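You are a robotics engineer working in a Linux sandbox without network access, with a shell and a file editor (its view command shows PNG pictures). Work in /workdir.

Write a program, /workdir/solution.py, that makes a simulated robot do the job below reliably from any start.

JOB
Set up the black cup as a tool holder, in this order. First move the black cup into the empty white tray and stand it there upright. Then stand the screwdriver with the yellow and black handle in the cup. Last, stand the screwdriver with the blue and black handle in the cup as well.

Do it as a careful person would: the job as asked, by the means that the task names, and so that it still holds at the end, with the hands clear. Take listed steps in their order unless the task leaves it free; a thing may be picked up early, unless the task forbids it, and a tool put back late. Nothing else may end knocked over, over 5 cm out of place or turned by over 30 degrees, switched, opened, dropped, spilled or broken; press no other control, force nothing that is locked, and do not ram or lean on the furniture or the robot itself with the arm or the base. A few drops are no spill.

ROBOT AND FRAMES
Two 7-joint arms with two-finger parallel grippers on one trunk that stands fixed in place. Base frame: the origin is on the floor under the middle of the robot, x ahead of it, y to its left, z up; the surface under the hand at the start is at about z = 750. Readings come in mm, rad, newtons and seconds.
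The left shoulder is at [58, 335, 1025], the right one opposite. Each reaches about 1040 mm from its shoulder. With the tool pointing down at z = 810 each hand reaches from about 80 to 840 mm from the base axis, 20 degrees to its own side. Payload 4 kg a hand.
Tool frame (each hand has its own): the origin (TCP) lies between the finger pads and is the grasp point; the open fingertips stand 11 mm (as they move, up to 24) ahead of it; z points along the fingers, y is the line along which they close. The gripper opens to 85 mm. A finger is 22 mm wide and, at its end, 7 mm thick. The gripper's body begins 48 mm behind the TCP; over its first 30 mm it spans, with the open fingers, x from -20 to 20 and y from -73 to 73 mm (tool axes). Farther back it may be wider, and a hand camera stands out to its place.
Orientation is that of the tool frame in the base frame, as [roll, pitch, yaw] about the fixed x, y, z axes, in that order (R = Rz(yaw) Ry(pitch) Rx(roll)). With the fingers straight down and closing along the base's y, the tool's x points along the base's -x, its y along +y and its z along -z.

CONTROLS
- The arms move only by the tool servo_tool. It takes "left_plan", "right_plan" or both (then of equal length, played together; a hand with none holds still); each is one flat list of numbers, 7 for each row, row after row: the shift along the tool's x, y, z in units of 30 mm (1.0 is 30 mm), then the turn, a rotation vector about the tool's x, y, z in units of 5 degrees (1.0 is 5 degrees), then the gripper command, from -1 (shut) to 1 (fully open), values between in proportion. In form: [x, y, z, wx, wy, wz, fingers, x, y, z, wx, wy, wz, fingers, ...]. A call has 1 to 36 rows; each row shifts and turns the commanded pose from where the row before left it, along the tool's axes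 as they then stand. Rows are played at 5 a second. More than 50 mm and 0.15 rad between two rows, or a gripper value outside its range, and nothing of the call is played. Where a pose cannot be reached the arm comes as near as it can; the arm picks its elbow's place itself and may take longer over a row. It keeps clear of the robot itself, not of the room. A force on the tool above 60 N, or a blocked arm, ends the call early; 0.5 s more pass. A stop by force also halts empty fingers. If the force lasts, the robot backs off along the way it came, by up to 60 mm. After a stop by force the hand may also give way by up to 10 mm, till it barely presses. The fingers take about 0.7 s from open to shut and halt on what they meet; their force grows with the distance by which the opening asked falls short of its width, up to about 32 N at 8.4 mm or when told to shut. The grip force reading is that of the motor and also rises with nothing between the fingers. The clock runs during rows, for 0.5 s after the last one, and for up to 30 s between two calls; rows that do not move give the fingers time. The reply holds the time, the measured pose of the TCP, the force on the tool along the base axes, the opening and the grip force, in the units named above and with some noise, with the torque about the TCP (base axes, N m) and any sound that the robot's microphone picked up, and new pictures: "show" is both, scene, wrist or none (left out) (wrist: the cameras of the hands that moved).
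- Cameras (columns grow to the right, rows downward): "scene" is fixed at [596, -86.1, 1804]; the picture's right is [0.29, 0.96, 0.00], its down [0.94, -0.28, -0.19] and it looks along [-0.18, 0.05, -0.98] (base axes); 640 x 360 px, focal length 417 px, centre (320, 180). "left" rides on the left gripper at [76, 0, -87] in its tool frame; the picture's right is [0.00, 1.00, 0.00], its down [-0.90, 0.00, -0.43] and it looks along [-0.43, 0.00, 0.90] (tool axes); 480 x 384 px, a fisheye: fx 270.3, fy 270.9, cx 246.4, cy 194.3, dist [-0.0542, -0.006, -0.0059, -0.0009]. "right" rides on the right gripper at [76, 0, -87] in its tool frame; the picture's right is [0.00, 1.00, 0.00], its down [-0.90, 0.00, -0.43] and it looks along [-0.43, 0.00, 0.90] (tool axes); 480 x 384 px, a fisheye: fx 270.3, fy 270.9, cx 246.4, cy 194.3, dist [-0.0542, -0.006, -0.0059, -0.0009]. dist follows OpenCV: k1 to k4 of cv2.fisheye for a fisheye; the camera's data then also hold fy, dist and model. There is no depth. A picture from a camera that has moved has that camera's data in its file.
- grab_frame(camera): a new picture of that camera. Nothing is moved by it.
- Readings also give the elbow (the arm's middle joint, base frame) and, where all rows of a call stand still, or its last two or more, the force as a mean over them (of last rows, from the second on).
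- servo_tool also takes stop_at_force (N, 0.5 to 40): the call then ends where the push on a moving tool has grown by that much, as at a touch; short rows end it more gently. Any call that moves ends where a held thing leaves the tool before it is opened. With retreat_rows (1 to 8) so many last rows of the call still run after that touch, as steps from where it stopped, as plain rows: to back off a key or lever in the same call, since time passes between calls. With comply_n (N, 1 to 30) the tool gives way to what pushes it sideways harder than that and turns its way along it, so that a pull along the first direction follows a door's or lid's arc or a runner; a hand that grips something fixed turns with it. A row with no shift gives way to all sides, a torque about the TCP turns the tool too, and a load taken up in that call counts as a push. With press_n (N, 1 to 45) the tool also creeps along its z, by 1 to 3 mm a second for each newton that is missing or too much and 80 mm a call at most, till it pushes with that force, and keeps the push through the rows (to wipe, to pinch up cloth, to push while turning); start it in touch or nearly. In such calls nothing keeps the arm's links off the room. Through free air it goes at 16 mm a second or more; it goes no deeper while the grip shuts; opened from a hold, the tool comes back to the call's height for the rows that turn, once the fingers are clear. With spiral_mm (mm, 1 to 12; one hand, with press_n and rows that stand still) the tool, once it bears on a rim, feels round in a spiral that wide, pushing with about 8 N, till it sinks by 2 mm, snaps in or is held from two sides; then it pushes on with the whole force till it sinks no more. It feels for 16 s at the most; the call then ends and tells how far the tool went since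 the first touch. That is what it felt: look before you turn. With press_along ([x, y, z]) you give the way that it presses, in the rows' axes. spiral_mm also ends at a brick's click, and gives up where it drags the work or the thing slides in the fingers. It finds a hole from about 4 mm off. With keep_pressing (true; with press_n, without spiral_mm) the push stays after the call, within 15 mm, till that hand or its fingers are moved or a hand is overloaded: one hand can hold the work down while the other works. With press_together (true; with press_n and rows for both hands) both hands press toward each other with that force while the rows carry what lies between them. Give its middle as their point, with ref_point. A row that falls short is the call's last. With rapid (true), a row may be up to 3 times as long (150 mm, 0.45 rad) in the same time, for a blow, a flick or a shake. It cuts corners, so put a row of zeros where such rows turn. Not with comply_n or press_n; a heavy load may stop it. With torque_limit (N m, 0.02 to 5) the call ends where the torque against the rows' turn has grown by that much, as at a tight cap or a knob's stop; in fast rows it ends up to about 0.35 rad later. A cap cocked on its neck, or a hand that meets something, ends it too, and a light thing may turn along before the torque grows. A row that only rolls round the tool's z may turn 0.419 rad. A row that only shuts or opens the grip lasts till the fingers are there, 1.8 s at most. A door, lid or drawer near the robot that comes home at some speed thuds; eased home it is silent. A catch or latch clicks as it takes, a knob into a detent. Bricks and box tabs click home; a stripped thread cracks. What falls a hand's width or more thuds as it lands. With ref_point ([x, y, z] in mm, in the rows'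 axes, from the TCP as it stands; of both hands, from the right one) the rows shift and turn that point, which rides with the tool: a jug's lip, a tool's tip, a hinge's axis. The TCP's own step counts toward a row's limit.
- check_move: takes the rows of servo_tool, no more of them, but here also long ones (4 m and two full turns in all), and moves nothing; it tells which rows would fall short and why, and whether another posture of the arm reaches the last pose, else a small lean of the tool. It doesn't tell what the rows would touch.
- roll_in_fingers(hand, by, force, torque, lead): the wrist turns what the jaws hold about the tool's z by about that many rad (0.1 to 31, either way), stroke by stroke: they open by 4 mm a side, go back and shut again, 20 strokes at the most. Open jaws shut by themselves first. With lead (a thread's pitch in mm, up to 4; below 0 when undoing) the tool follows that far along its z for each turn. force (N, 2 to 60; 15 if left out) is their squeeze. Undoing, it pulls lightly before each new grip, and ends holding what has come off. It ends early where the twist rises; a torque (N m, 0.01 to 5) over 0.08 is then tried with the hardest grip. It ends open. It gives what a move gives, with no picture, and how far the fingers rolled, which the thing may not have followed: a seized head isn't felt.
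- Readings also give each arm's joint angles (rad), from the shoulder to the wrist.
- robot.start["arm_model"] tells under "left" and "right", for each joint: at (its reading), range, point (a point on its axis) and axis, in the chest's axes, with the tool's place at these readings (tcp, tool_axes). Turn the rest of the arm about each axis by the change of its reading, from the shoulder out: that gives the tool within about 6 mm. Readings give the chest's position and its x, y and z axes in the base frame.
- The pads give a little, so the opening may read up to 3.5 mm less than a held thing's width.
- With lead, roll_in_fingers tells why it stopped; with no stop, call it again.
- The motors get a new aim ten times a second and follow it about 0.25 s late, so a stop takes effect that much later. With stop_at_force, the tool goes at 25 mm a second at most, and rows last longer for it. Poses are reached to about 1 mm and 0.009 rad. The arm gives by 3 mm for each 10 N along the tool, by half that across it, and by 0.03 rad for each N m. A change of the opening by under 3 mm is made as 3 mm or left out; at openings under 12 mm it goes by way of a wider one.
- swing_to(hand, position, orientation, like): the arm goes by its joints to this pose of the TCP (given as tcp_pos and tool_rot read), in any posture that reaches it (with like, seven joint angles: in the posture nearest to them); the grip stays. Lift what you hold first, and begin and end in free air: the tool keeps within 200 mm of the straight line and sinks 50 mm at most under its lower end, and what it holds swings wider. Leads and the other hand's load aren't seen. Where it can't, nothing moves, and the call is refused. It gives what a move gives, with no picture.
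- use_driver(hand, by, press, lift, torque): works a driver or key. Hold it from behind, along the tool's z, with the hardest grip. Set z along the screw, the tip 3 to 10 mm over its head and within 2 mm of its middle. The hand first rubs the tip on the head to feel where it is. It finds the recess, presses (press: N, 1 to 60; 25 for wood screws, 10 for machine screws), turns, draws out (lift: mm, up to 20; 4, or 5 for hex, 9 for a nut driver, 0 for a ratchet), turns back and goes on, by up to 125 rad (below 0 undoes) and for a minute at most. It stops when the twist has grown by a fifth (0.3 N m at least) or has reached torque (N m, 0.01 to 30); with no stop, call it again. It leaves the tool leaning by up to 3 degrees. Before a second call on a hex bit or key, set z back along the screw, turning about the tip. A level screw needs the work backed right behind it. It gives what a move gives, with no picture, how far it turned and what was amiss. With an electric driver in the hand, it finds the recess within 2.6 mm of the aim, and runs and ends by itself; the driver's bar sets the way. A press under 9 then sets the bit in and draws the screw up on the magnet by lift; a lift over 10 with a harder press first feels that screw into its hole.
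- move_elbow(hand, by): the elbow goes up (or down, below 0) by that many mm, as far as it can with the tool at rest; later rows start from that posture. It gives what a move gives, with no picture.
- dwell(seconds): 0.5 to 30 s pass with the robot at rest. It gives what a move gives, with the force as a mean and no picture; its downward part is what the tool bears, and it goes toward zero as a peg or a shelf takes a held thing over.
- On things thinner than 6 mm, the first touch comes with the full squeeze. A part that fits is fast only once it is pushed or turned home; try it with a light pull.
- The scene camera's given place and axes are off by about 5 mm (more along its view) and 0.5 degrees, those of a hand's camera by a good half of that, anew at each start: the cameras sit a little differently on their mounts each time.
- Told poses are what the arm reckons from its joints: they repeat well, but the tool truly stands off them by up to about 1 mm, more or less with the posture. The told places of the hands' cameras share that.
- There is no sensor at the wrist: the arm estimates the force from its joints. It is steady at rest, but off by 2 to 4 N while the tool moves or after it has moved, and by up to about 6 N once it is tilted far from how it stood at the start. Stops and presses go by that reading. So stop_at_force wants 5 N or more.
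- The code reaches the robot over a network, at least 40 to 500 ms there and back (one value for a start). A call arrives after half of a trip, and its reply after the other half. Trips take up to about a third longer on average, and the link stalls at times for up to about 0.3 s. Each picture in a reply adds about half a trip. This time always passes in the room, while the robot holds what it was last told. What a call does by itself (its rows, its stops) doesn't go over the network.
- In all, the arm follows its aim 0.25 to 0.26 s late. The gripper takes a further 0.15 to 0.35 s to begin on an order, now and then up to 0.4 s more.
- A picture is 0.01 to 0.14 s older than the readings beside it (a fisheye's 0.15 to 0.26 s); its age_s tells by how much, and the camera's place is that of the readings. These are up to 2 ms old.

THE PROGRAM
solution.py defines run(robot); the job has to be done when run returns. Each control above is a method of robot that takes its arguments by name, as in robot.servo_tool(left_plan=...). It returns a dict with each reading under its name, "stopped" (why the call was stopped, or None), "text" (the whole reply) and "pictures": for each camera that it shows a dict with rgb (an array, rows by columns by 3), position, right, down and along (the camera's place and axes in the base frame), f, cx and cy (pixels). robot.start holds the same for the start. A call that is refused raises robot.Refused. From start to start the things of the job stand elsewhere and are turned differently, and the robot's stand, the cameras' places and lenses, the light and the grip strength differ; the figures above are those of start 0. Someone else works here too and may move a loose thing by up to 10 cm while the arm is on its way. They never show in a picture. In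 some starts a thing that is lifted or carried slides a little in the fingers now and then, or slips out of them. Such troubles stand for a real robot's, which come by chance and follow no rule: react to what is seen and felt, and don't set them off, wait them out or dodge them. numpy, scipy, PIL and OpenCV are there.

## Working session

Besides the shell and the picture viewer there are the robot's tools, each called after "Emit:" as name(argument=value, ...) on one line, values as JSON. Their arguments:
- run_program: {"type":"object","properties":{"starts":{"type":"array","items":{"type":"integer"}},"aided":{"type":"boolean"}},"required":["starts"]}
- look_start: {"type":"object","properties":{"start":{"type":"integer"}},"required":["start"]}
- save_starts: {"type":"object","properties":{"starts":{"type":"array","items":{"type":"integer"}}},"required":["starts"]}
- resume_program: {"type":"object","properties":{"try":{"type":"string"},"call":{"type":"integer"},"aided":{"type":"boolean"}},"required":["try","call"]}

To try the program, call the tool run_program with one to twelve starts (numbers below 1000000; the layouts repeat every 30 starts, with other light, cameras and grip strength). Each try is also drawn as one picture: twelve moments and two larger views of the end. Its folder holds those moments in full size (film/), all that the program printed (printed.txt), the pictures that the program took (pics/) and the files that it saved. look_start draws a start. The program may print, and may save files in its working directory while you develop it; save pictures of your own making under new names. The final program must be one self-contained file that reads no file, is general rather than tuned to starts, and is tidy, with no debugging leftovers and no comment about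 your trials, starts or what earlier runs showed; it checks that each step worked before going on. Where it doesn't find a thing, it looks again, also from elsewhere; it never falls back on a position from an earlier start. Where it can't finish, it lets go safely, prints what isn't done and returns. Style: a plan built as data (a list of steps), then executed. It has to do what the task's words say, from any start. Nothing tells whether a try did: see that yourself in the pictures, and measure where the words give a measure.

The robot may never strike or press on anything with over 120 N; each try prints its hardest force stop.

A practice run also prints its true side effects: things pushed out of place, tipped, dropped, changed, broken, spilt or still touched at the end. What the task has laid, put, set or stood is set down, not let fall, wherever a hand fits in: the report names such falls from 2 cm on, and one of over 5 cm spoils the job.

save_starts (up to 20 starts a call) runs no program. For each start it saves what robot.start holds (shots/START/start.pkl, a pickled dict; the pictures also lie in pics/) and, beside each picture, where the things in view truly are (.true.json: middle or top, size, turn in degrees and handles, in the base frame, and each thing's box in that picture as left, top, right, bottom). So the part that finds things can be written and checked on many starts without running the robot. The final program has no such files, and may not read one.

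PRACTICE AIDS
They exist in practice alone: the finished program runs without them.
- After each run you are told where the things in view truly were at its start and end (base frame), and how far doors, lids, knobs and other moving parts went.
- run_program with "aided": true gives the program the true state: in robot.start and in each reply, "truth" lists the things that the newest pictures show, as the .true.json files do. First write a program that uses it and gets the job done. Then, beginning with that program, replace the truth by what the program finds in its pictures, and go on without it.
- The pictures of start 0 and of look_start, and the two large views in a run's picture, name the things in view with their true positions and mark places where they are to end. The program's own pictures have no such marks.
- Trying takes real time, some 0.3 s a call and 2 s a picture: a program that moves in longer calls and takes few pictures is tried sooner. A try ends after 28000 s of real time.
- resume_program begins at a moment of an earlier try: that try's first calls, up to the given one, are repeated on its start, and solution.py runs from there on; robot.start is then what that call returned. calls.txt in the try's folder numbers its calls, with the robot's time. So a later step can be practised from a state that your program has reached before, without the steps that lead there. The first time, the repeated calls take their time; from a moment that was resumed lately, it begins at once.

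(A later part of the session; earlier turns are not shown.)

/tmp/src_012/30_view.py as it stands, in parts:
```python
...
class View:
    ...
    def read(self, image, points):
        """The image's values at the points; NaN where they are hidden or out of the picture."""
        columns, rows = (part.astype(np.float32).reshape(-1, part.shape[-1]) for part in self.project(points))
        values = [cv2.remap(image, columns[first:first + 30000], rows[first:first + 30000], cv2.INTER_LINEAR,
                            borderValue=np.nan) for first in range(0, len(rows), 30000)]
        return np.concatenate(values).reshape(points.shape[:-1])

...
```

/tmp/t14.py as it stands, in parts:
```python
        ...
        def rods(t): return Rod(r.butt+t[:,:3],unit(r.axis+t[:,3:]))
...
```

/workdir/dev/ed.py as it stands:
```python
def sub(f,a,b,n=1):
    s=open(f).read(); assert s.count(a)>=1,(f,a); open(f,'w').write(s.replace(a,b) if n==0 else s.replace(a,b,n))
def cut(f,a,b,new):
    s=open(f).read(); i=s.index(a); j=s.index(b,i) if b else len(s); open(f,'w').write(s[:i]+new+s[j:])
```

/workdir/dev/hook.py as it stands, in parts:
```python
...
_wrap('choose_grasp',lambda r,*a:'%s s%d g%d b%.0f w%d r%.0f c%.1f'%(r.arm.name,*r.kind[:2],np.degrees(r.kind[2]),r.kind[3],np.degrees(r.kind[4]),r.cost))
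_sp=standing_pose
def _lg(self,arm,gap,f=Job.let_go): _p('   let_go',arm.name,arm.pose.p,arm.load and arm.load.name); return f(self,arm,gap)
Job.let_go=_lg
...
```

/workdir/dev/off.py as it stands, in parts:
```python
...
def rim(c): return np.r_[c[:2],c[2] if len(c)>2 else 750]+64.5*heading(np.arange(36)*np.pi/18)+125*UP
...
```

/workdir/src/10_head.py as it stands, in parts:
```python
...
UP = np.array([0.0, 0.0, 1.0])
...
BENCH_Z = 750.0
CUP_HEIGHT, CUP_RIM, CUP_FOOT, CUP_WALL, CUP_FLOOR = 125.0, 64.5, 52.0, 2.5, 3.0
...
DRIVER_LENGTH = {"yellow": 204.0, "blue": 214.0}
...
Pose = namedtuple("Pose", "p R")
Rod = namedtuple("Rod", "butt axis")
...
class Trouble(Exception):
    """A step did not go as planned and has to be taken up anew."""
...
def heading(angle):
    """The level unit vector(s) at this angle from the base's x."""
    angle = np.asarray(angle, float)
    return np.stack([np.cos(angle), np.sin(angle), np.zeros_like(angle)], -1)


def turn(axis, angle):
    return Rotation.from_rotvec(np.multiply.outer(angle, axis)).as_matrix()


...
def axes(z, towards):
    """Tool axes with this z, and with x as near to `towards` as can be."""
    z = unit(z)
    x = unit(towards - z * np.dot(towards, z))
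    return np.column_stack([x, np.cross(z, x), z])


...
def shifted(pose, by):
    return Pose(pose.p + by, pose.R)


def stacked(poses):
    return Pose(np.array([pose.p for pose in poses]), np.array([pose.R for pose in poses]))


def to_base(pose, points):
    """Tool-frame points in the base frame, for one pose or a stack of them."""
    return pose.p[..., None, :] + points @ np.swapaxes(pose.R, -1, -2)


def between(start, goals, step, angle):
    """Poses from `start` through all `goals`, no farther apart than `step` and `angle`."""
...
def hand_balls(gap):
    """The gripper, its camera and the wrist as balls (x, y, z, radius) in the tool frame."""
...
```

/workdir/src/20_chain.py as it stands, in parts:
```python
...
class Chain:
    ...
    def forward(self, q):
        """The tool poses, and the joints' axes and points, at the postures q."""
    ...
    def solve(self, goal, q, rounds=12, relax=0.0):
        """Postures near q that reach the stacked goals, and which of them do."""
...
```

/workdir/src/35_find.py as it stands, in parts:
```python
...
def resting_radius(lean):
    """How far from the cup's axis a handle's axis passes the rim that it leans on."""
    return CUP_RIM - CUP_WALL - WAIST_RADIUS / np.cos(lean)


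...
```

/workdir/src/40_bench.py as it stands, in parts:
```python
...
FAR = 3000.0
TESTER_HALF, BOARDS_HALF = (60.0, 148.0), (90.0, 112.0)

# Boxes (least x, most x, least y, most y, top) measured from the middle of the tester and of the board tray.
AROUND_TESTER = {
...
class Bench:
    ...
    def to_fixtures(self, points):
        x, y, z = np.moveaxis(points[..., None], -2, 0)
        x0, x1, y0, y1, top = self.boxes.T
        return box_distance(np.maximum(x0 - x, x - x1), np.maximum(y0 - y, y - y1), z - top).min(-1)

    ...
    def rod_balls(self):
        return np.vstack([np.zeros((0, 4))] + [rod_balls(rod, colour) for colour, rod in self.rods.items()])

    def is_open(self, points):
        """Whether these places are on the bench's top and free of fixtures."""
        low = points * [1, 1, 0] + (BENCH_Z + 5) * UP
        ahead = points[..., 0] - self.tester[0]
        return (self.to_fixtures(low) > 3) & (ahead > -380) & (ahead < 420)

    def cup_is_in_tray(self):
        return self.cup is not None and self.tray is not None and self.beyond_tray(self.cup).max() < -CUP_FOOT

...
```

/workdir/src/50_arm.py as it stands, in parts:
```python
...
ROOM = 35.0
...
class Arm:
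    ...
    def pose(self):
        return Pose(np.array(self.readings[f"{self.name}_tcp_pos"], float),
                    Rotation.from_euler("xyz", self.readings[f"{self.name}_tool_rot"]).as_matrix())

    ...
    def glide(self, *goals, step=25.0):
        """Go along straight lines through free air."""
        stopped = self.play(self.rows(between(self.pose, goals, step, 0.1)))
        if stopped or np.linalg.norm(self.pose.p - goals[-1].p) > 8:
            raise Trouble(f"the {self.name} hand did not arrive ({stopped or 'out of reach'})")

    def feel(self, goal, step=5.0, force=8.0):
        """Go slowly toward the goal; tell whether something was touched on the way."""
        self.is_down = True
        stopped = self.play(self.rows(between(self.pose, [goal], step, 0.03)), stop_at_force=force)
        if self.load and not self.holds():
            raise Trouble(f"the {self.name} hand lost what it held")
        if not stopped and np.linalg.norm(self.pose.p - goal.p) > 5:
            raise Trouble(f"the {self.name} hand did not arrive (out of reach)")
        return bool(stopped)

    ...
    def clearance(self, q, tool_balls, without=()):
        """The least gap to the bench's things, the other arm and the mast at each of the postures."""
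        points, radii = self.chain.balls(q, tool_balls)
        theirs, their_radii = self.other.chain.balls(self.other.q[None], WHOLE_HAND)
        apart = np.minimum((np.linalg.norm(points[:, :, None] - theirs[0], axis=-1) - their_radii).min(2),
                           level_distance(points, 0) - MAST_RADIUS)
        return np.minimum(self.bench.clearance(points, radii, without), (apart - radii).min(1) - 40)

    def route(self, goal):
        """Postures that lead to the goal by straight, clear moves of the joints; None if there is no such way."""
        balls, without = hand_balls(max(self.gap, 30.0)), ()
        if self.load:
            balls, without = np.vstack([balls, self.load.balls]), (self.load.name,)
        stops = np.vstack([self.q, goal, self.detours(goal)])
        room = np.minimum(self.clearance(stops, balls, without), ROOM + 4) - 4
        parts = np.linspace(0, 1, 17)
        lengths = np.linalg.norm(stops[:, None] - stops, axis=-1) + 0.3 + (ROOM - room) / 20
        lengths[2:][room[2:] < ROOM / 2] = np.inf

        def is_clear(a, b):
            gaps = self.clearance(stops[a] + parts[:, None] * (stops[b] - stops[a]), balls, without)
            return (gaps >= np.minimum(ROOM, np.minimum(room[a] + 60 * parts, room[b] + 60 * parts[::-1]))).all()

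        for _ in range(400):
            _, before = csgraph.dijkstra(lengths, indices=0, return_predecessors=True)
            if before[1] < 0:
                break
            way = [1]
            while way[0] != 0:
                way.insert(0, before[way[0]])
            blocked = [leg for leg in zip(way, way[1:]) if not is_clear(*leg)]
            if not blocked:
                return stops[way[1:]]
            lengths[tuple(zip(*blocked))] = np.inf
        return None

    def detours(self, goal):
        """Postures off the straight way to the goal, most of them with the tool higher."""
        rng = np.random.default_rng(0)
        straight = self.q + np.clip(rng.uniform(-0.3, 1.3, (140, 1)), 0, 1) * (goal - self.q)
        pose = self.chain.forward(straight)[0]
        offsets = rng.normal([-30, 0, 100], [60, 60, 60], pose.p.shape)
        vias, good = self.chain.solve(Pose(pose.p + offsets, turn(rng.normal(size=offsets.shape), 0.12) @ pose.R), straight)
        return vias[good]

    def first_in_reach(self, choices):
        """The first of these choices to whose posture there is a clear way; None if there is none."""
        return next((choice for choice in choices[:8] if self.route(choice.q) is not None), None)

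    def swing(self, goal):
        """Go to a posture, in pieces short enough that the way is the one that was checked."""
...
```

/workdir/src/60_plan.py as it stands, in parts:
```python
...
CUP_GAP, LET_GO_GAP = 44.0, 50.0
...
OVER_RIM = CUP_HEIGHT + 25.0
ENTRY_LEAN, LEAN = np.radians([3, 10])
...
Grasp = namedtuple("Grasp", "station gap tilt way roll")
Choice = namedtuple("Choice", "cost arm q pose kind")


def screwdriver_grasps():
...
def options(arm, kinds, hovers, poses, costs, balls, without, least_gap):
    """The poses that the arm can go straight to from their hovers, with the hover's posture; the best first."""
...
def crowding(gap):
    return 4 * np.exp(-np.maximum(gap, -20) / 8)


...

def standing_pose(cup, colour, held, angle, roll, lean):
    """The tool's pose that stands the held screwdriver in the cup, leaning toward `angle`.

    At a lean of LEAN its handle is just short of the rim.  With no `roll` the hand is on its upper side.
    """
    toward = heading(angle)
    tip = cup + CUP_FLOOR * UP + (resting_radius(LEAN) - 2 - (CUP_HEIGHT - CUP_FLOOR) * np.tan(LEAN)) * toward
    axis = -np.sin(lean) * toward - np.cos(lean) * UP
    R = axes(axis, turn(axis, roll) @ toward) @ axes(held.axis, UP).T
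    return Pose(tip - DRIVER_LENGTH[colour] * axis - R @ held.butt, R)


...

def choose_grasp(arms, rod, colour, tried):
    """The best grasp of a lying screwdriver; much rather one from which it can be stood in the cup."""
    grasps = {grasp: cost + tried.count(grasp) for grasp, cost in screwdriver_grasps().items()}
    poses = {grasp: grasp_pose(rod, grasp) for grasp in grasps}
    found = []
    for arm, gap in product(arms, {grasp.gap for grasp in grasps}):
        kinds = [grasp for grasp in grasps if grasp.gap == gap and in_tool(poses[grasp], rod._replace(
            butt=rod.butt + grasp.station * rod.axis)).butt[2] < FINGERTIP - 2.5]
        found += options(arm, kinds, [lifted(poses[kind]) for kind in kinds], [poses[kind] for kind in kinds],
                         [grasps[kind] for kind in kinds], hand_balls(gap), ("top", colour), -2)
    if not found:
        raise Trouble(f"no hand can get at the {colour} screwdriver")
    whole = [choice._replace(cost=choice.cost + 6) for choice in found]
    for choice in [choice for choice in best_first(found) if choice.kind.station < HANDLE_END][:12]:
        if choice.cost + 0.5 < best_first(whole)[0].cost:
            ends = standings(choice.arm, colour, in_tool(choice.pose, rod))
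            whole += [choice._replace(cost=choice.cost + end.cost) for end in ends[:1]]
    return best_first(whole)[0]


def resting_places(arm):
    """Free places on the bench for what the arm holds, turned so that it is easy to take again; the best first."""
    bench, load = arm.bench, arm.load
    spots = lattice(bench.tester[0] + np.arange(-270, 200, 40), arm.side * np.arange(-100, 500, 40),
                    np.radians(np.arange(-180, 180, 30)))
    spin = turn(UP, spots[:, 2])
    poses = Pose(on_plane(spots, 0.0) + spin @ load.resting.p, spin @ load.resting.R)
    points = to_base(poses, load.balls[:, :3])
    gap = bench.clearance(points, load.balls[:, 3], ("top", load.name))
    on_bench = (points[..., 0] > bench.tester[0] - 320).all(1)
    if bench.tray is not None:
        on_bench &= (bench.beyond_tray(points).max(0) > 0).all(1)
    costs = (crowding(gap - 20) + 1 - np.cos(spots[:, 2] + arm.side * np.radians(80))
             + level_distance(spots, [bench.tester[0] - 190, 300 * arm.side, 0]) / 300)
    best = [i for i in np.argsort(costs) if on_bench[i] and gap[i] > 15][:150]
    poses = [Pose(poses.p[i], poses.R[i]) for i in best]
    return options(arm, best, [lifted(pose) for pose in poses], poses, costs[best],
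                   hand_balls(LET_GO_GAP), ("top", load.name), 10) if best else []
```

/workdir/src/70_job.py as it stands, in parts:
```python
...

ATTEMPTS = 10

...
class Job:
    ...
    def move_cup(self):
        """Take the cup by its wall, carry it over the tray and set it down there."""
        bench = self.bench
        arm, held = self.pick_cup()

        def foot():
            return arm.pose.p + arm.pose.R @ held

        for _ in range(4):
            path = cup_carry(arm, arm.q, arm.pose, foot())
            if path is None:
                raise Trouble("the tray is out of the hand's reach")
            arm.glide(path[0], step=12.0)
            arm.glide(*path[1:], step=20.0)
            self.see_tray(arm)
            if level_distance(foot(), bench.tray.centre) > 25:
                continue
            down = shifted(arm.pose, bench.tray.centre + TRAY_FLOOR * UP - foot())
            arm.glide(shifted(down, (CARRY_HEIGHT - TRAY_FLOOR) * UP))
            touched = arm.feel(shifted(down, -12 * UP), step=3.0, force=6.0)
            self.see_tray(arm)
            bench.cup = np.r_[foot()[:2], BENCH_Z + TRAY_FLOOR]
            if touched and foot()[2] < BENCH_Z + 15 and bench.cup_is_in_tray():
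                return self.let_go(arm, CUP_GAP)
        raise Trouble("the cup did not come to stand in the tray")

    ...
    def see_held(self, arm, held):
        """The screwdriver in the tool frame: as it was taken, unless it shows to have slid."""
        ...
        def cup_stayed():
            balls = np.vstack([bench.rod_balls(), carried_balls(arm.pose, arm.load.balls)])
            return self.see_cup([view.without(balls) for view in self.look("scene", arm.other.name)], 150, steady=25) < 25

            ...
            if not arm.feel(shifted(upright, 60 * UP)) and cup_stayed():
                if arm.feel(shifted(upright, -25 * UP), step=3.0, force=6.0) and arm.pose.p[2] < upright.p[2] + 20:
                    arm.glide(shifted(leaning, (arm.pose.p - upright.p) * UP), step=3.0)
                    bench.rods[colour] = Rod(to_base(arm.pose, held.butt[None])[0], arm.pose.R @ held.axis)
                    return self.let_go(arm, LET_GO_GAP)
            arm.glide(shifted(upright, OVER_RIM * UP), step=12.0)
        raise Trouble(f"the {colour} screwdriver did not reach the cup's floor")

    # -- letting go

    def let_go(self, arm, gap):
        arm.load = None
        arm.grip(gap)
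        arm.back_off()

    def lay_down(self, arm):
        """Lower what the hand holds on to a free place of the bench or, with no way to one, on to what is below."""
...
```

```bash
cd /workdir; cat > /tmp/e.py <<'E'
exec(open('/workdir/dev/ed.py').read())
f='/workdir/src/40_bench.py'
cut(f,'    def is_open(','    def cup_is_in_tray','''    def from_front(self, points):
        return points[..., 0] - self.tester[0] + TESTER_FROM_FRONT

    def from_fixtures(self, points):
        """How far the places of the bench's top under these points are from the fixtures."""
        return self.to_fixtures(points * [1, 1, 0] + (BENCH_Z + 5) * UP)

    def is_open(self, points):
        """Whether a handle may lie at these places: free of fixtures, and on the bench or jutting over its edge."""
        return (self.from_fixtures(points) > 3) & (self.from_front(points) > -80) & (self.from_front(points) < 780)

''')
sub(f,'''TESTER_HALF, BOARDS_HALF = (60.0, 148.0), (90.0, 112.0)
''','''TESTER_HALF, BOARDS_HALF = (60.0, 148.0), (90.0, 112.0)
TESTER_FROM_FRONT = 365.0
''')
f='/workdir/src/50_arm.py'
sub(f,'''    def feel(self, goal, step=5.0, force=8.0):
        """Go slowly toward the goal; tell whether something was touched on the way."""''','''    def feel(self, *goals, step=5.0, force=8.0):
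        """Go slowly through the goals; tell whether something was touched on the way."""''')
sub(f,"between(self.pose, [goal], step, 0.03)","between(self.pose, goals, step, 0.03)")
sub(f,"np.linalg.norm(self.pose.p - goal.p) > 5","np.linalg.norm(self.pose.p - goals[-1].p) > 5")
sub(f,'''        lengths[2:][room[2:] < ROOM / 2] = np.inf
''','''        lengths += self.carrying_toll(stops) if self.load else 0
        lengths[2:][room[2:] < ROOM / 2] = np.inf
''')
sub(f,'''    def detours(self, goal):
        """Postures off the straight way to the goal, most of them with the tool higher."""''','''    def carrying_toll(self, stops):
        """A toll on the tool's way between any two postures: highest over fixtures and beyond the bench's edge."""
        q = np.linspace(stops[:, None], stops[None], 6)
        way = self.chain.forward(q.reshape(-1, 7))[0].p.reshape(*q.shape[:-1], 3)
        middles = (way[1:] + way[:-1]) / 2
        exposed = np.minimum(self.bench.from_fixtures(middles), self.bench.from_front(middles)) < 45
        return (np.linalg.norm(np.diff(way, axis=0), axis=-1) * (1 + 4 * exposed)).sum(0) / 300

    def detours(self, goal):
        """Postures off the straight way to the goal: some with the tool on a straight line, most with it higher."""''')
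cut(f,'''        straight = self.q + np.clip''','''        return vias[good]''','''        parts = np.clip(rng.uniform(-0.2, 1.2, (120, 1)), 0, 1)
        straight = self.q + parts * (goal - self.q)
        pose, (first, last) = self.chain.forward(straight)[0], self.chain.forward(np.array([self.q, goal]))[0].p
        places = pose.p + rng.normal([-30, 0, 100], 60, pose.p.shape)
        places[::3] = (first + parts * (last - first) + rng.normal([0, 0, 30], 35, pose.p.shape))[::3]
        vias, good = self.chain.solve(Pose(places, turn(rng.normal(size=places.shape), 0.12) @ pose.R), straight)
''')
f='/workdir/src/60_plan.py'
cut(f,'def standing_pose','def choose_grasp','''def standing_way(cup, colour, held, angle, roll):
    """The tool's poses that stand the held screwdriver in the cup.

    It goes in at the middle and ends leaning toward `angle`, its handle just short of the rim.
    With no `roll` the hand is on its upper side.
    """
    toward = heading(angle)
    aside = resting_radius(LEAN) - 2 - (CUP_HEIGHT - CUP_FLOOR) * np.tan(LEAN)

    def tip_at(out, up, lean=ENTRY_LEAN):
        axis = -np.sin(lean) * toward - np.cos(lean) * UP
        R = axes(axis, turn(axis, roll) @ toward) @ axes(held.axis, UP).T
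        return Pose(cup + out * toward + (CUP_FLOOR + up) * UP - DRIVER_LENGTH[colour] * axis - R @ held.butt, R)

    return Standing(tip_at(0, OVER_RIM), tip_at(0, 85), tip_at(aside, 45), tip_at(aside, 0), tip_at(aside, 0, LEAN))


def standings(arm, colour, held):
    """Ways to stand the held screwdriver in the cup, clear of one that is there already; the best first."""
    bench = arm.bench
    kinds = list(product(np.radians(np.arange(0, 360, 15)), np.radians([0, -30, 30, -60, 60, -90, 90])))
    stages = Standing(*zip(*(standing_way(bench.cup, colour, held, *kind) for kind in kinds)))
    balls = np.vstack([rod_balls(held, colour)[:-2], hand_balls(LET_GO_GAP)])
    beside = np.min([bench.clearance(to_base(stacked(poses), balls[:, :3]), balls[:, 3], ("top", "tray", "cup", colour))
                     for poses in stages], 0)
    costs = np.array([0.5 * roll ** 2 for _, roll in kinds]) + crowding(beside)
    return options(arm, kinds, stages.above, stages.leaning, costs, hand_balls(LET_GO_GAP), (colour,), 3)


''')
sub(f,'''Choice = namedtuple("Choice", "cost arm q pose kind")
''','''Choice = namedtuple("Choice", "cost arm q pose kind")
Standing = namedtuple("Standing", "above inside aside on_floor leaning")
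''')
sub(f,"on_bench = (points[..., 0] > bench.tester[0] - 320).all(1)","on_bench = (bench.from_front(points) > 45).all(1)")
f='/workdir/src/70_job.py'
sub(f,'ATTEMPTS = 10','ATTEMPTS = 18')
cut(f,'''        for _ in range(4):
            held = self.see_held(arm, held)''','''    # -- letting go''','''        for _ in range(3):
            held = self.see_held(arm, held)
            choice = arm.first_in_reach(standings(arm, colour, held))
            if choice is None:
                raise Trouble(f"the {colour} screwdriver needs another grasp")
            arm.swing(choice.q)
            held = self.see_held(arm, held)
            if not cup_stayed():
                continue
            way = standing_way(bench.cup, colour, held, *choice.kind)
            arm.glide(way.above)
            if not arm.feel(way.inside) and cup_stayed():
                touched = arm.feel(way.aside, shifted(way.on_floor, -25 * UP), step=3.0, force=6.0)
                height = arm.pose.p[2] - way.on_floor.p[2]
                if touched and height < 20:
                    arm.glide(shifted(way.leaning, height * UP), step=3.0)
                    bench.rods[colour] = Rod(to_base(arm.pose, held.butt[None])[0], arm.pose.R @ held.axis)
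                    return self.let_go(arm, LET_GO_GAP)
            arm.glide(way.above, step=12.0)
        raise Trouble(f"the {colour} screwdriver did not reach the cup's floor")

''')
sub('/workdir/dev/hook.py','_sp=standing_pose\n','')
E
python3 /tmp/e.py; export OMP_NUM_THREADS=1 OPENBLAS_NUM_THREADS=1; time (python3 /tmp/t20.py 0 > /tmp/o0 & python3 /tmp/t20.py 1 > /tmp/o1; wait); sort -n /tmp/o0 /tmp/o1 | awk '{print}' | grep -v "fix   0 |.*fix   0"; cat /tmp/o0 /tmp/o1 | grep -o "/ *-\?[0-9]* top" | tr -d '/top ' | sort -n | head -8 | tr '\n' ' '; sed 's/  */ /g' runs/015_start47/log.txt | sed -n '14,22p' | cut -c1-150
```

```text
32 38 40 43 53 53 53 56  49.8 choose_cup_grasp right [270. 42.] c1.7 [pic 3, 14.7s]
 74.3 find_cup [ 919.6 -167.5 750. ] err [-3.4 -0.5] v0.81 [pic 4, 0.4s]
 76.4 find_cup [ 919. -166.6 750. ] err [-4. 0.4] v0.81 [pic 5, 0.4s]
 76.4 #19 servo_tool right [ 911.7 -228.2 874.9] gap 44.1 F [-0.7, -2.2, 1.7] 
 80.2 TRUTH cup [917.0, -168.0, 813.0] yaw -60.0 tilt 0
 82.4 Trouble: the tray is out of the hand's reach.
 84.2 let_go right [ 911.6 -228.4 875.4] cup
 99.1 find_cup [ 907.4 -166.6 750. ] err [-9.6 1.4] v0.68 [pic 8, 0.9s]
 99.1 find_tray [550.6 -64.8 750. ] err [-5.4 -0.8] [pic 8, 1.2s]
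real	3m49.643s
user	7m11.282s
sys	0m16.901s
```

```bash
cd /workdir && ls && ls src dev && wc -l src/*.py && cat dev/build.sh
```

```text
dev
mont.py
mont2.py
pics
runs
shots
solution.py
src
start0
tr.py
dev:
F.pkl
base.py
brief.py
build.sh
cam.py
e1.py
e2.py
ed.py
hook.py
mont.py
off.py
proto.py
showlog.py

src:
10_head.py
20_chain.py
30_view.py
35_find.py
40_bench.py
50_arm.py
60_plan.py
70_job.py
  144 src/10_head.py
   76 src/20_chain.py
   75 src/30_view.py
  267 src/35_find.py
   96 src/40_bench.py
  185 src/50_arm.py
  214 src/60_plan.py
  284 src/70_job.py
 1341 total
#!/bin/sh
cd /workdir; if [ "$1" = final ]; then cat src/[0-9]*.py > solution.py; else cat src/[0-9]*.py dev/hook.py > solution.py; fi; python3 -c "import solution" && wc -l solution.py
```

```bash
cd /workdir && cat src/10_head.py src/20_chain.py src/30_view.py
```

```text
"""Stand the black cup in the white tray, then stand two screwdrivers in the cup.

Things are found by fitting their known shapes to the pictures.  Grasps and
postures are chosen with a model of the arms and of what stands on the bench.
Lengths are in mm and angles in rad, in the base frame unless said otherwise.
"""
from collections import namedtuple
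from contextlib import suppress
from copy import copy
from itertools import product

import cv2
import numpy as np
from scipy import ndimage
from scipy.sparse import csgraph
from scipy.spatial.transform import Rotation

UP = np.array([0.0, 0.0, 1.0])
HANDS = {"left": 1, "right": -1}
BENCH_Z = 750.0

CUP_HEIGHT, CUP_RIM, CUP_FOOT, CUP_WALL, CUP_FLOOR = 125.0, 64.5, 52.0, 2.5, 3.0
TRAY_HALF, TRAY_HEIGHT, TRAY_FLOOR = np.array([110.0, 80.0]), 30.0, 4.0

# A screwdriver, measured from its butt: coloured cap, black grip, coloured collar, shaft.
DRIVER_LENGTH = {"yellow": 204.0, "blue": 214.0}
CAP_END, COLLAR_START, HANDLE_END = 18.0, 80.0, 104.0
PROFILE = ([0, 2, 6, 12, 55, 80, 93, 101, 104, 104.1, 214], [7, 11, 15, 16.3, 15.8, 12.5, 13.3, 11, 6, 3, 3])
HANDLE_RADIUS, WAIST_RADIUS = 16.0, 13.5
LYING_SLOPE = 0.035

FULL_GAP = 85.0
FINGERTIP = 24.0
CAMERA_AT, CAMERA_TILT = np.array([76.0, 0.0, -87.0]), 0.443

# The part of the bench that is searched and mapped.
GRID_CORNER, GRID_STEP, GRID_SHAPE = np.array([150.0, -800.0]), 4.0, (275, 400)

Pose = namedtuple("Pose", "p R")
Rod = namedtuple("Rod", "butt axis")
Tray = namedtuple("Tray", "centre yaw")


class Trouble(Exception):
    """A step did not go as planned and has to be taken up anew."""


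# ---------------------------------------------------------------- geometry

def unit(v):
    v = np.asarray(v, float)
    return v / np.maximum(np.linalg.norm(v, axis=-1, keepdims=True), 1e-9)


def heading(angle):
    """The level unit vector(s) at this angle from the base's x."""
    angle = np.asarray(angle, float)
    return np.stack([np.cos(angle), np.sin(angle), np.zeros_like(angle)], -1)


def turn(axis, angle):
    return Rotation.from_rotvec(np.multiply.outer(angle, axis)).as_matrix()


def turn_between(R, S):
    """The rotation vector that takes R to S, in R's own axes."""
    return Rotation.from_matrix(np.swapaxes(R, -1, -2) @ S).as_rotvec()


def axes(z, towards):
    """Tool axes with this z, and with x as near to `towards` as can be."""
    z = unit(z)
    x = unit(towards - z * np.dot(towards, z))
    return np.column_stack([x, np.cross(z, x), z])


def aimed(eye, target, roll=0.0):
    """The tool's pose that puts the hand's camera at `eye`, looking at `target`."""
    sight = unit(np.subtract(target, eye))
    R = axes(sight, turn(sight, roll) @ (-sight * [1, 1, 0] - [0.2, 0, 0])) @ turn(np.array([0.0, 1.0, 0.0]), CAMERA_TILT)
    return Pose(eye - R @ CAMERA_AT, R)


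def shifted(pose, by):
    return Pose(pose.p + by, pose.R)


def stacked(poses):
    return Pose(np.array([pose.p for pose in poses]), np.array([pose.R for pose in poses]))


def to_base(pose, points):
    """Tool-frame points in the base frame, for one pose or a stack of them."""
    return pose.p[..., None, :] + points @ np.swapaxes(pose.R, -1, -2)


def between(start, goals, step, angle):
    """Poses from `start` through all `goals`, no farther apart than `step` and `angle`."""
    poses = []
    for goal in goals:
        w = turn_between(start.R, goal.R)
        count = int(max(1, np.ceil(np.linalg.norm(goal.p - start.p) / step), np.ceil(np.linalg.norm(w) / angle)))
        for part in np.arange(1, count + 1) / count:
            poses.append(Pose(start.p + part * (goal.p - start.p), start.R @ turn(w, part)))
        start = goal
    return poses


def level_distance(a, b):
    return np.linalg.norm((np.asarray(a) - b)[..., :2], axis=-1)


def rod_balls(rod, colour):
    stations = np.r_[np.linspace(12, 92, 6), np.linspace(112, DRIVER_LENGTH[colour] - 3, 8)]
    return np.column_stack([rod.butt + stations[:, None] * rod.axis, np.interp(stations, *PROFILE)])


def cup_balls(foot):
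    ring = heading(np.linspace(0, 2 * np.pi, 20, endpoint=False))
    wall = [foot + (radius - 10) * ring + height * UP for radius, height in
            ((CUP_FOOT, 8), (CUP_FOOT + 3, 35), (CUP_FOOT + 6, 62), (CUP_RIM - 1, 90), (CUP_RIM, CUP_HEIGHT - 8))]
    core = [(*(foot + height * UP), 50.0) for height in (50, 75)]
    return np.vstack([np.pad(np.vstack(wall), ((0, 0), (0, 1)), constant_values=12.0), core])


def carried_balls(pose, balls):
    """Tool-frame balls in the base frame."""
    return np.column_stack([to_base(pose, balls[:, :3]), balls[:, 3]])


def hand_balls(gap):
    """The gripper, its camera and the wrist as balls (x, y, z, radius) in the tool frame."""
    back = 13.0 * (gap / FULL_GAP) ** 3
    balls = [(80, 0, -97, 18), (55, 0, -110, 9), (-42, 0, -92, 17), (-42, 0, -108, 17), (0, 0, -70, 25),
             (0, 0, -110, 40), (0, 0, -150, 40), (0, 0, -190, 40), (0, 0, -230, 42), (0, 0, -270, 50)]
    for side in (-1, 1):
        balls += [(x, side * (gap / 2 + 6), z - back, 7) for x in (-5, 5) for z in (17, 5, -7)]
        balls += [(x, side * (gap / 2 + y), z - back, 9) for x in (-6, 6) for y, z in ((6, -23), (22, -25))]
        balls += [(0, side * (gap / 4 + 38), -45 - back, 14), (0, side * 56, -66 - back, 14),
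                  (0, side * 22, -75, 24), (9, side * (gap / 4 + 10), -42, 12), (-9, side * (gap / 4 + 10), -42, 12),
                  (57, side * 28, -154, 24)]
    return np.array(balls, float)


# ---------------------------------------------------------------- arm model

class Chain:
    """Forward and inverse kinematics of one arm, for many postures at once."""

    NEUTRAL = np.array([0.0, 0.3, 0.0, 1.4, 0.0, 0.8, 0.0])
    STIFFNESS = np.array([0.05, 0.1, 0.5, 0.0, 0.15, 0.05, 0.05])
    MARGIN = np.array([0.3, 0.3, 0.3, 0.1, 0.3, 0.15, 0.3])

    def __init__(self, model, chest):
        self.at = np.array(model["at"])
        self.axis = unit(model["axis"])
        self.point = np.array(model["point"]) + chest
        self.tcp = np.array(model["tcp"]) + chest
        self.tool = Rotation.from_matrix(np.array(model["tool_axes"]).T).as_matrix()
        self.low, self.high = np.array(model["range"]).T + np.outer([1, -1], self.MARGIN)

    def forward(self, q):
        """The tool poses, and the joints' axes and points, at the postures q."""
        R, t = np.tile(np.eye(3), (len(q), 1, 1)), np.zeros((len(q), 3))
        joint_axes, points = [], []
        for axis, point, angle in zip(self.axis, self.point, (q - self.at).T):
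            joint_axes.append(R @ axis)
            points.append(R @ point + t)
            R = R @ turn(axis, angle)
            t = points[-1] - R @ point
        return Pose(R @ self.tcp + t, R @ self.tool), np.stack(joint_axes, 1), np.stack(points, 1)

    def solve(self, goal, q, rounds=12, relax=0.0):
        """Postures near q that reach the stacked goals, and which of them do."""
        for left in range(rounds, -1, -1):
            pose, joint_axes, points = self.forward(q)
            miss = np.hstack([(goal.p - pose.p) / 300, (pose.R @ turn_between(pose.R, goal.R)[..., None])[..., 0]])
            size = np.linalg.norm(miss, axis=1, keepdims=True)
            if not left:
                return q, size[:, 0] < 0.005
            J = np.concatenate([np.cross(joint_axes, pose.p[:, None] - points) / 300, joint_axes], 2)
            ease = relax * self.STIFFNESS * (self.NEUTRAL - q) * (left > 5)
            want = miss * np.minimum(1, 0.5 / (size + 1e-9)) - (ease[:, None] @ J)[:, 0]
            damping = (1e-3 + 0.05 * np.minimum(size, 0.5))[..., None] * np.eye(6)
            step = J @ np.linalg.solve(np.swapaxes(J, 1, 2) @ J + damping, want[..., None])
            q = np.clip(q + ease + step[..., 0], self.low, self.high)

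    def strain(self, q):
        """How awkward the postures are: far from neutral, close to a joint's end or stretched out."""
        room = np.minimum(q - self.low, self.high - q)
        stretch = 2 * np.exp(-(q[:, 3] / 0.4) ** 2)
        return (self.STIFFNESS * (q - self.NEUTRAL) ** 2).sum(-1) + np.exp(-room / 0.15).sum(-1) + stretch

    def postures(self, goal, now):
        """The easiest elbow-up posture for each stacked goal, and which goals have one."""
        seeds = np.array([[self.at[0] + self.at[2] * np.sign(self.axis[0, 2] * self.axis[2, 2]), 0.4, 0, 1.4, 0, bend, roll]
                          for bend in (1.2, -0.5) for roll in (-2.0, 0.0, 2.0)])
        count = len(goal.p)
        many = Pose(*(np.repeat(part, len(seeds), 0) for part in goal))
        q, good = self.solve(many, np.tile(seeds, (count, 1)), rounds=40, relax=0.6)
        good &= self.forward(q)[2][:, 3, 2] > self.point[1, 2] + 20
        cost = np.where(good, self.strain(q) + 0.05 * np.abs(q - now).max(1), np.inf).reshape(count, -1)
        return q.reshape(count, -1, 7)[np.arange(count), cost.argmin(1)], np.isfinite(cost.min(1))

    def follow(self, q, legs):
        """Track a list of stacked goals from the postures q: the last postures, success and worst strain."""
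        good, worst = np.ones(len(q), bool), self.strain(q)
        for goal in legs:
            q, reached = self.solve(goal, q)
            good, worst = good & reached, np.maximum(worst, self.strain(q))
        return q, good, worst

    def balls(self, q, tool_balls):
        """Centres and radii of balls that fill the arm and what rides on its tool, at the postures q."""
        pose, _, points = self.forward(q)
        parts = np.linspace(0, 1, 6)[:, None]
        links = [points[:, None, a] + parts * (points[:, None, b] - points[:, None, a]) for a, b in ((1, 3), (3, 5))]
        return np.concatenate([to_base(pose, tool_balls[:, :3])] + links, 1), np.r_[tool_balls[:, 3], [62.0] * 12]


# ---------------------------------------------------------------- pictures

class View:
    """One picture as maps of brightness and colour, which are read at points of the base frame."""

    def __init__(self, picture, blockers):
        self.picture = picture
        self.eye = np.array(picture["position"], float)
        self.frame = np.column_stack([picture["right"], picture["down"], picture["along"]])
        rgb = cv2.GaussianBlur(picture["rgb"].astype(np.float32), (0, 0), 0.7)
        rgb[self.covered(blockers)] = np.nan
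        tint = self.tint(rgb)
        red, green, blue = np.moveaxis(np.minimum(rgb / tint, 245 / tint.max()), -1, 0)
        self.maps = {"bright": np.log((red + green + blue) / 3 + 8),
                     "yellow": (np.minimum(red, green + 25) - blue) / (red + 30),
                     "blue": (blue - np.maximum(red, green - 20)) / (blue + 30)}
        mat = self.at("bright", grid_points(BENCH_Z)[60:200:2, 140:260:2])
        self.grey = np.nanmedian(mat if np.isfinite(mat).sum() > 60 else self.maps["bright"])

    def project(self, points):
        """Columns and rows of the points, far outside the picture for those behind the camera."""
        picture = self.picture
        x, y, z = np.moveaxis((points - self.eye) @ self.frame, -1, 0)
        scale = 1 / np.maximum(z, 1e-3)
        if picture.get("model") == "fisheye":
            radius = np.hypot(x, y) + 1e-9
            angle = np.arctan2(radius, z)
            bent = angle * np.polyval([*picture["dist"][::-1], 1], angle * angle)
            scale = np.where(angle < 0.95, bent, 10) / radius
        return picture["cx"] + picture["f"] * x * scale, picture["cy"] + picture.get("fy", picture["f"]) * y * scale

    def pixel_size(self, point):
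        return np.linalg.norm(point - self.eye, axis=-1) / self.picture["f"]

    def doubt(self, point):
        """How far off, in mm, this camera may place something near the point: more from afar and from aslant."""
        sight = self.eye - point
        return 0.012 * (sight @ sight) / max(sight[2], 50.0)

    def covered(self, balls):
        """The pixels that the balls (x, y, z, radius) cover."""
        mask = np.zeros(self.picture["rgb"].shape[:2], np.uint8)
        for column, row, radius in zip(*self.project(balls[:, :3]), balls[:, 3] / self.pixel_size(balls[:, :3])):
            if max(abs(column), abs(row)) < 1500:
                cv2.circle(mask, (int(column), int(row)), int(radius + 2), 1, -1)
        return mask > 0

    def without(self, balls):
        """The same view with what lies behind the balls left out."""
        view, hidden = copy(self), self.covered(balls)
        view.maps = {name: np.where(hidden, np.float32("nan"), image) for name, image in self.maps.items()}
        return view

    def read(self, image, points):
        """The image's values at the points; NaN where they are hidden or out of the picture."""
        columns, rows = (part.astype(np.float32).reshape(-1, part.shape[-1]) for part in self.project(points))
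        values = [cv2.remap(image, columns[first:first + 30000], rows[first:first + 30000], cv2.INTER_LINEAR,
                            borderValue=np.nan) for first in range(0, len(rows), 30000)]
        return np.concatenate(values).reshape(points.shape[:-1])

    def at(self, name, points):
        return self.read(self.maps[name], points)

    def tint(self, rgb):
        """The colour cast, taken from the bench, which is grey."""
        points = grid_points(BENCH_Z)[40:220:3, 80:320:3]
        shares = [self.read((rgb[..., k] + 5) / (rgb.mean(-1) + 5), points) for k in range(3)]
        return np.nanmedian(shares, (1, 2)).astype(np.float32) if np.isfinite(shares).sum() > 60 else np.float32(1)


def grid_points(z):
    cells = np.stack(np.meshgrid(*map(np.arange, GRID_SHAPE), indexing="ij"), -1)
    return np.dstack([GRID_CORNER + GRID_STEP * cells, np.full(GRID_SHAPE, z)])
```

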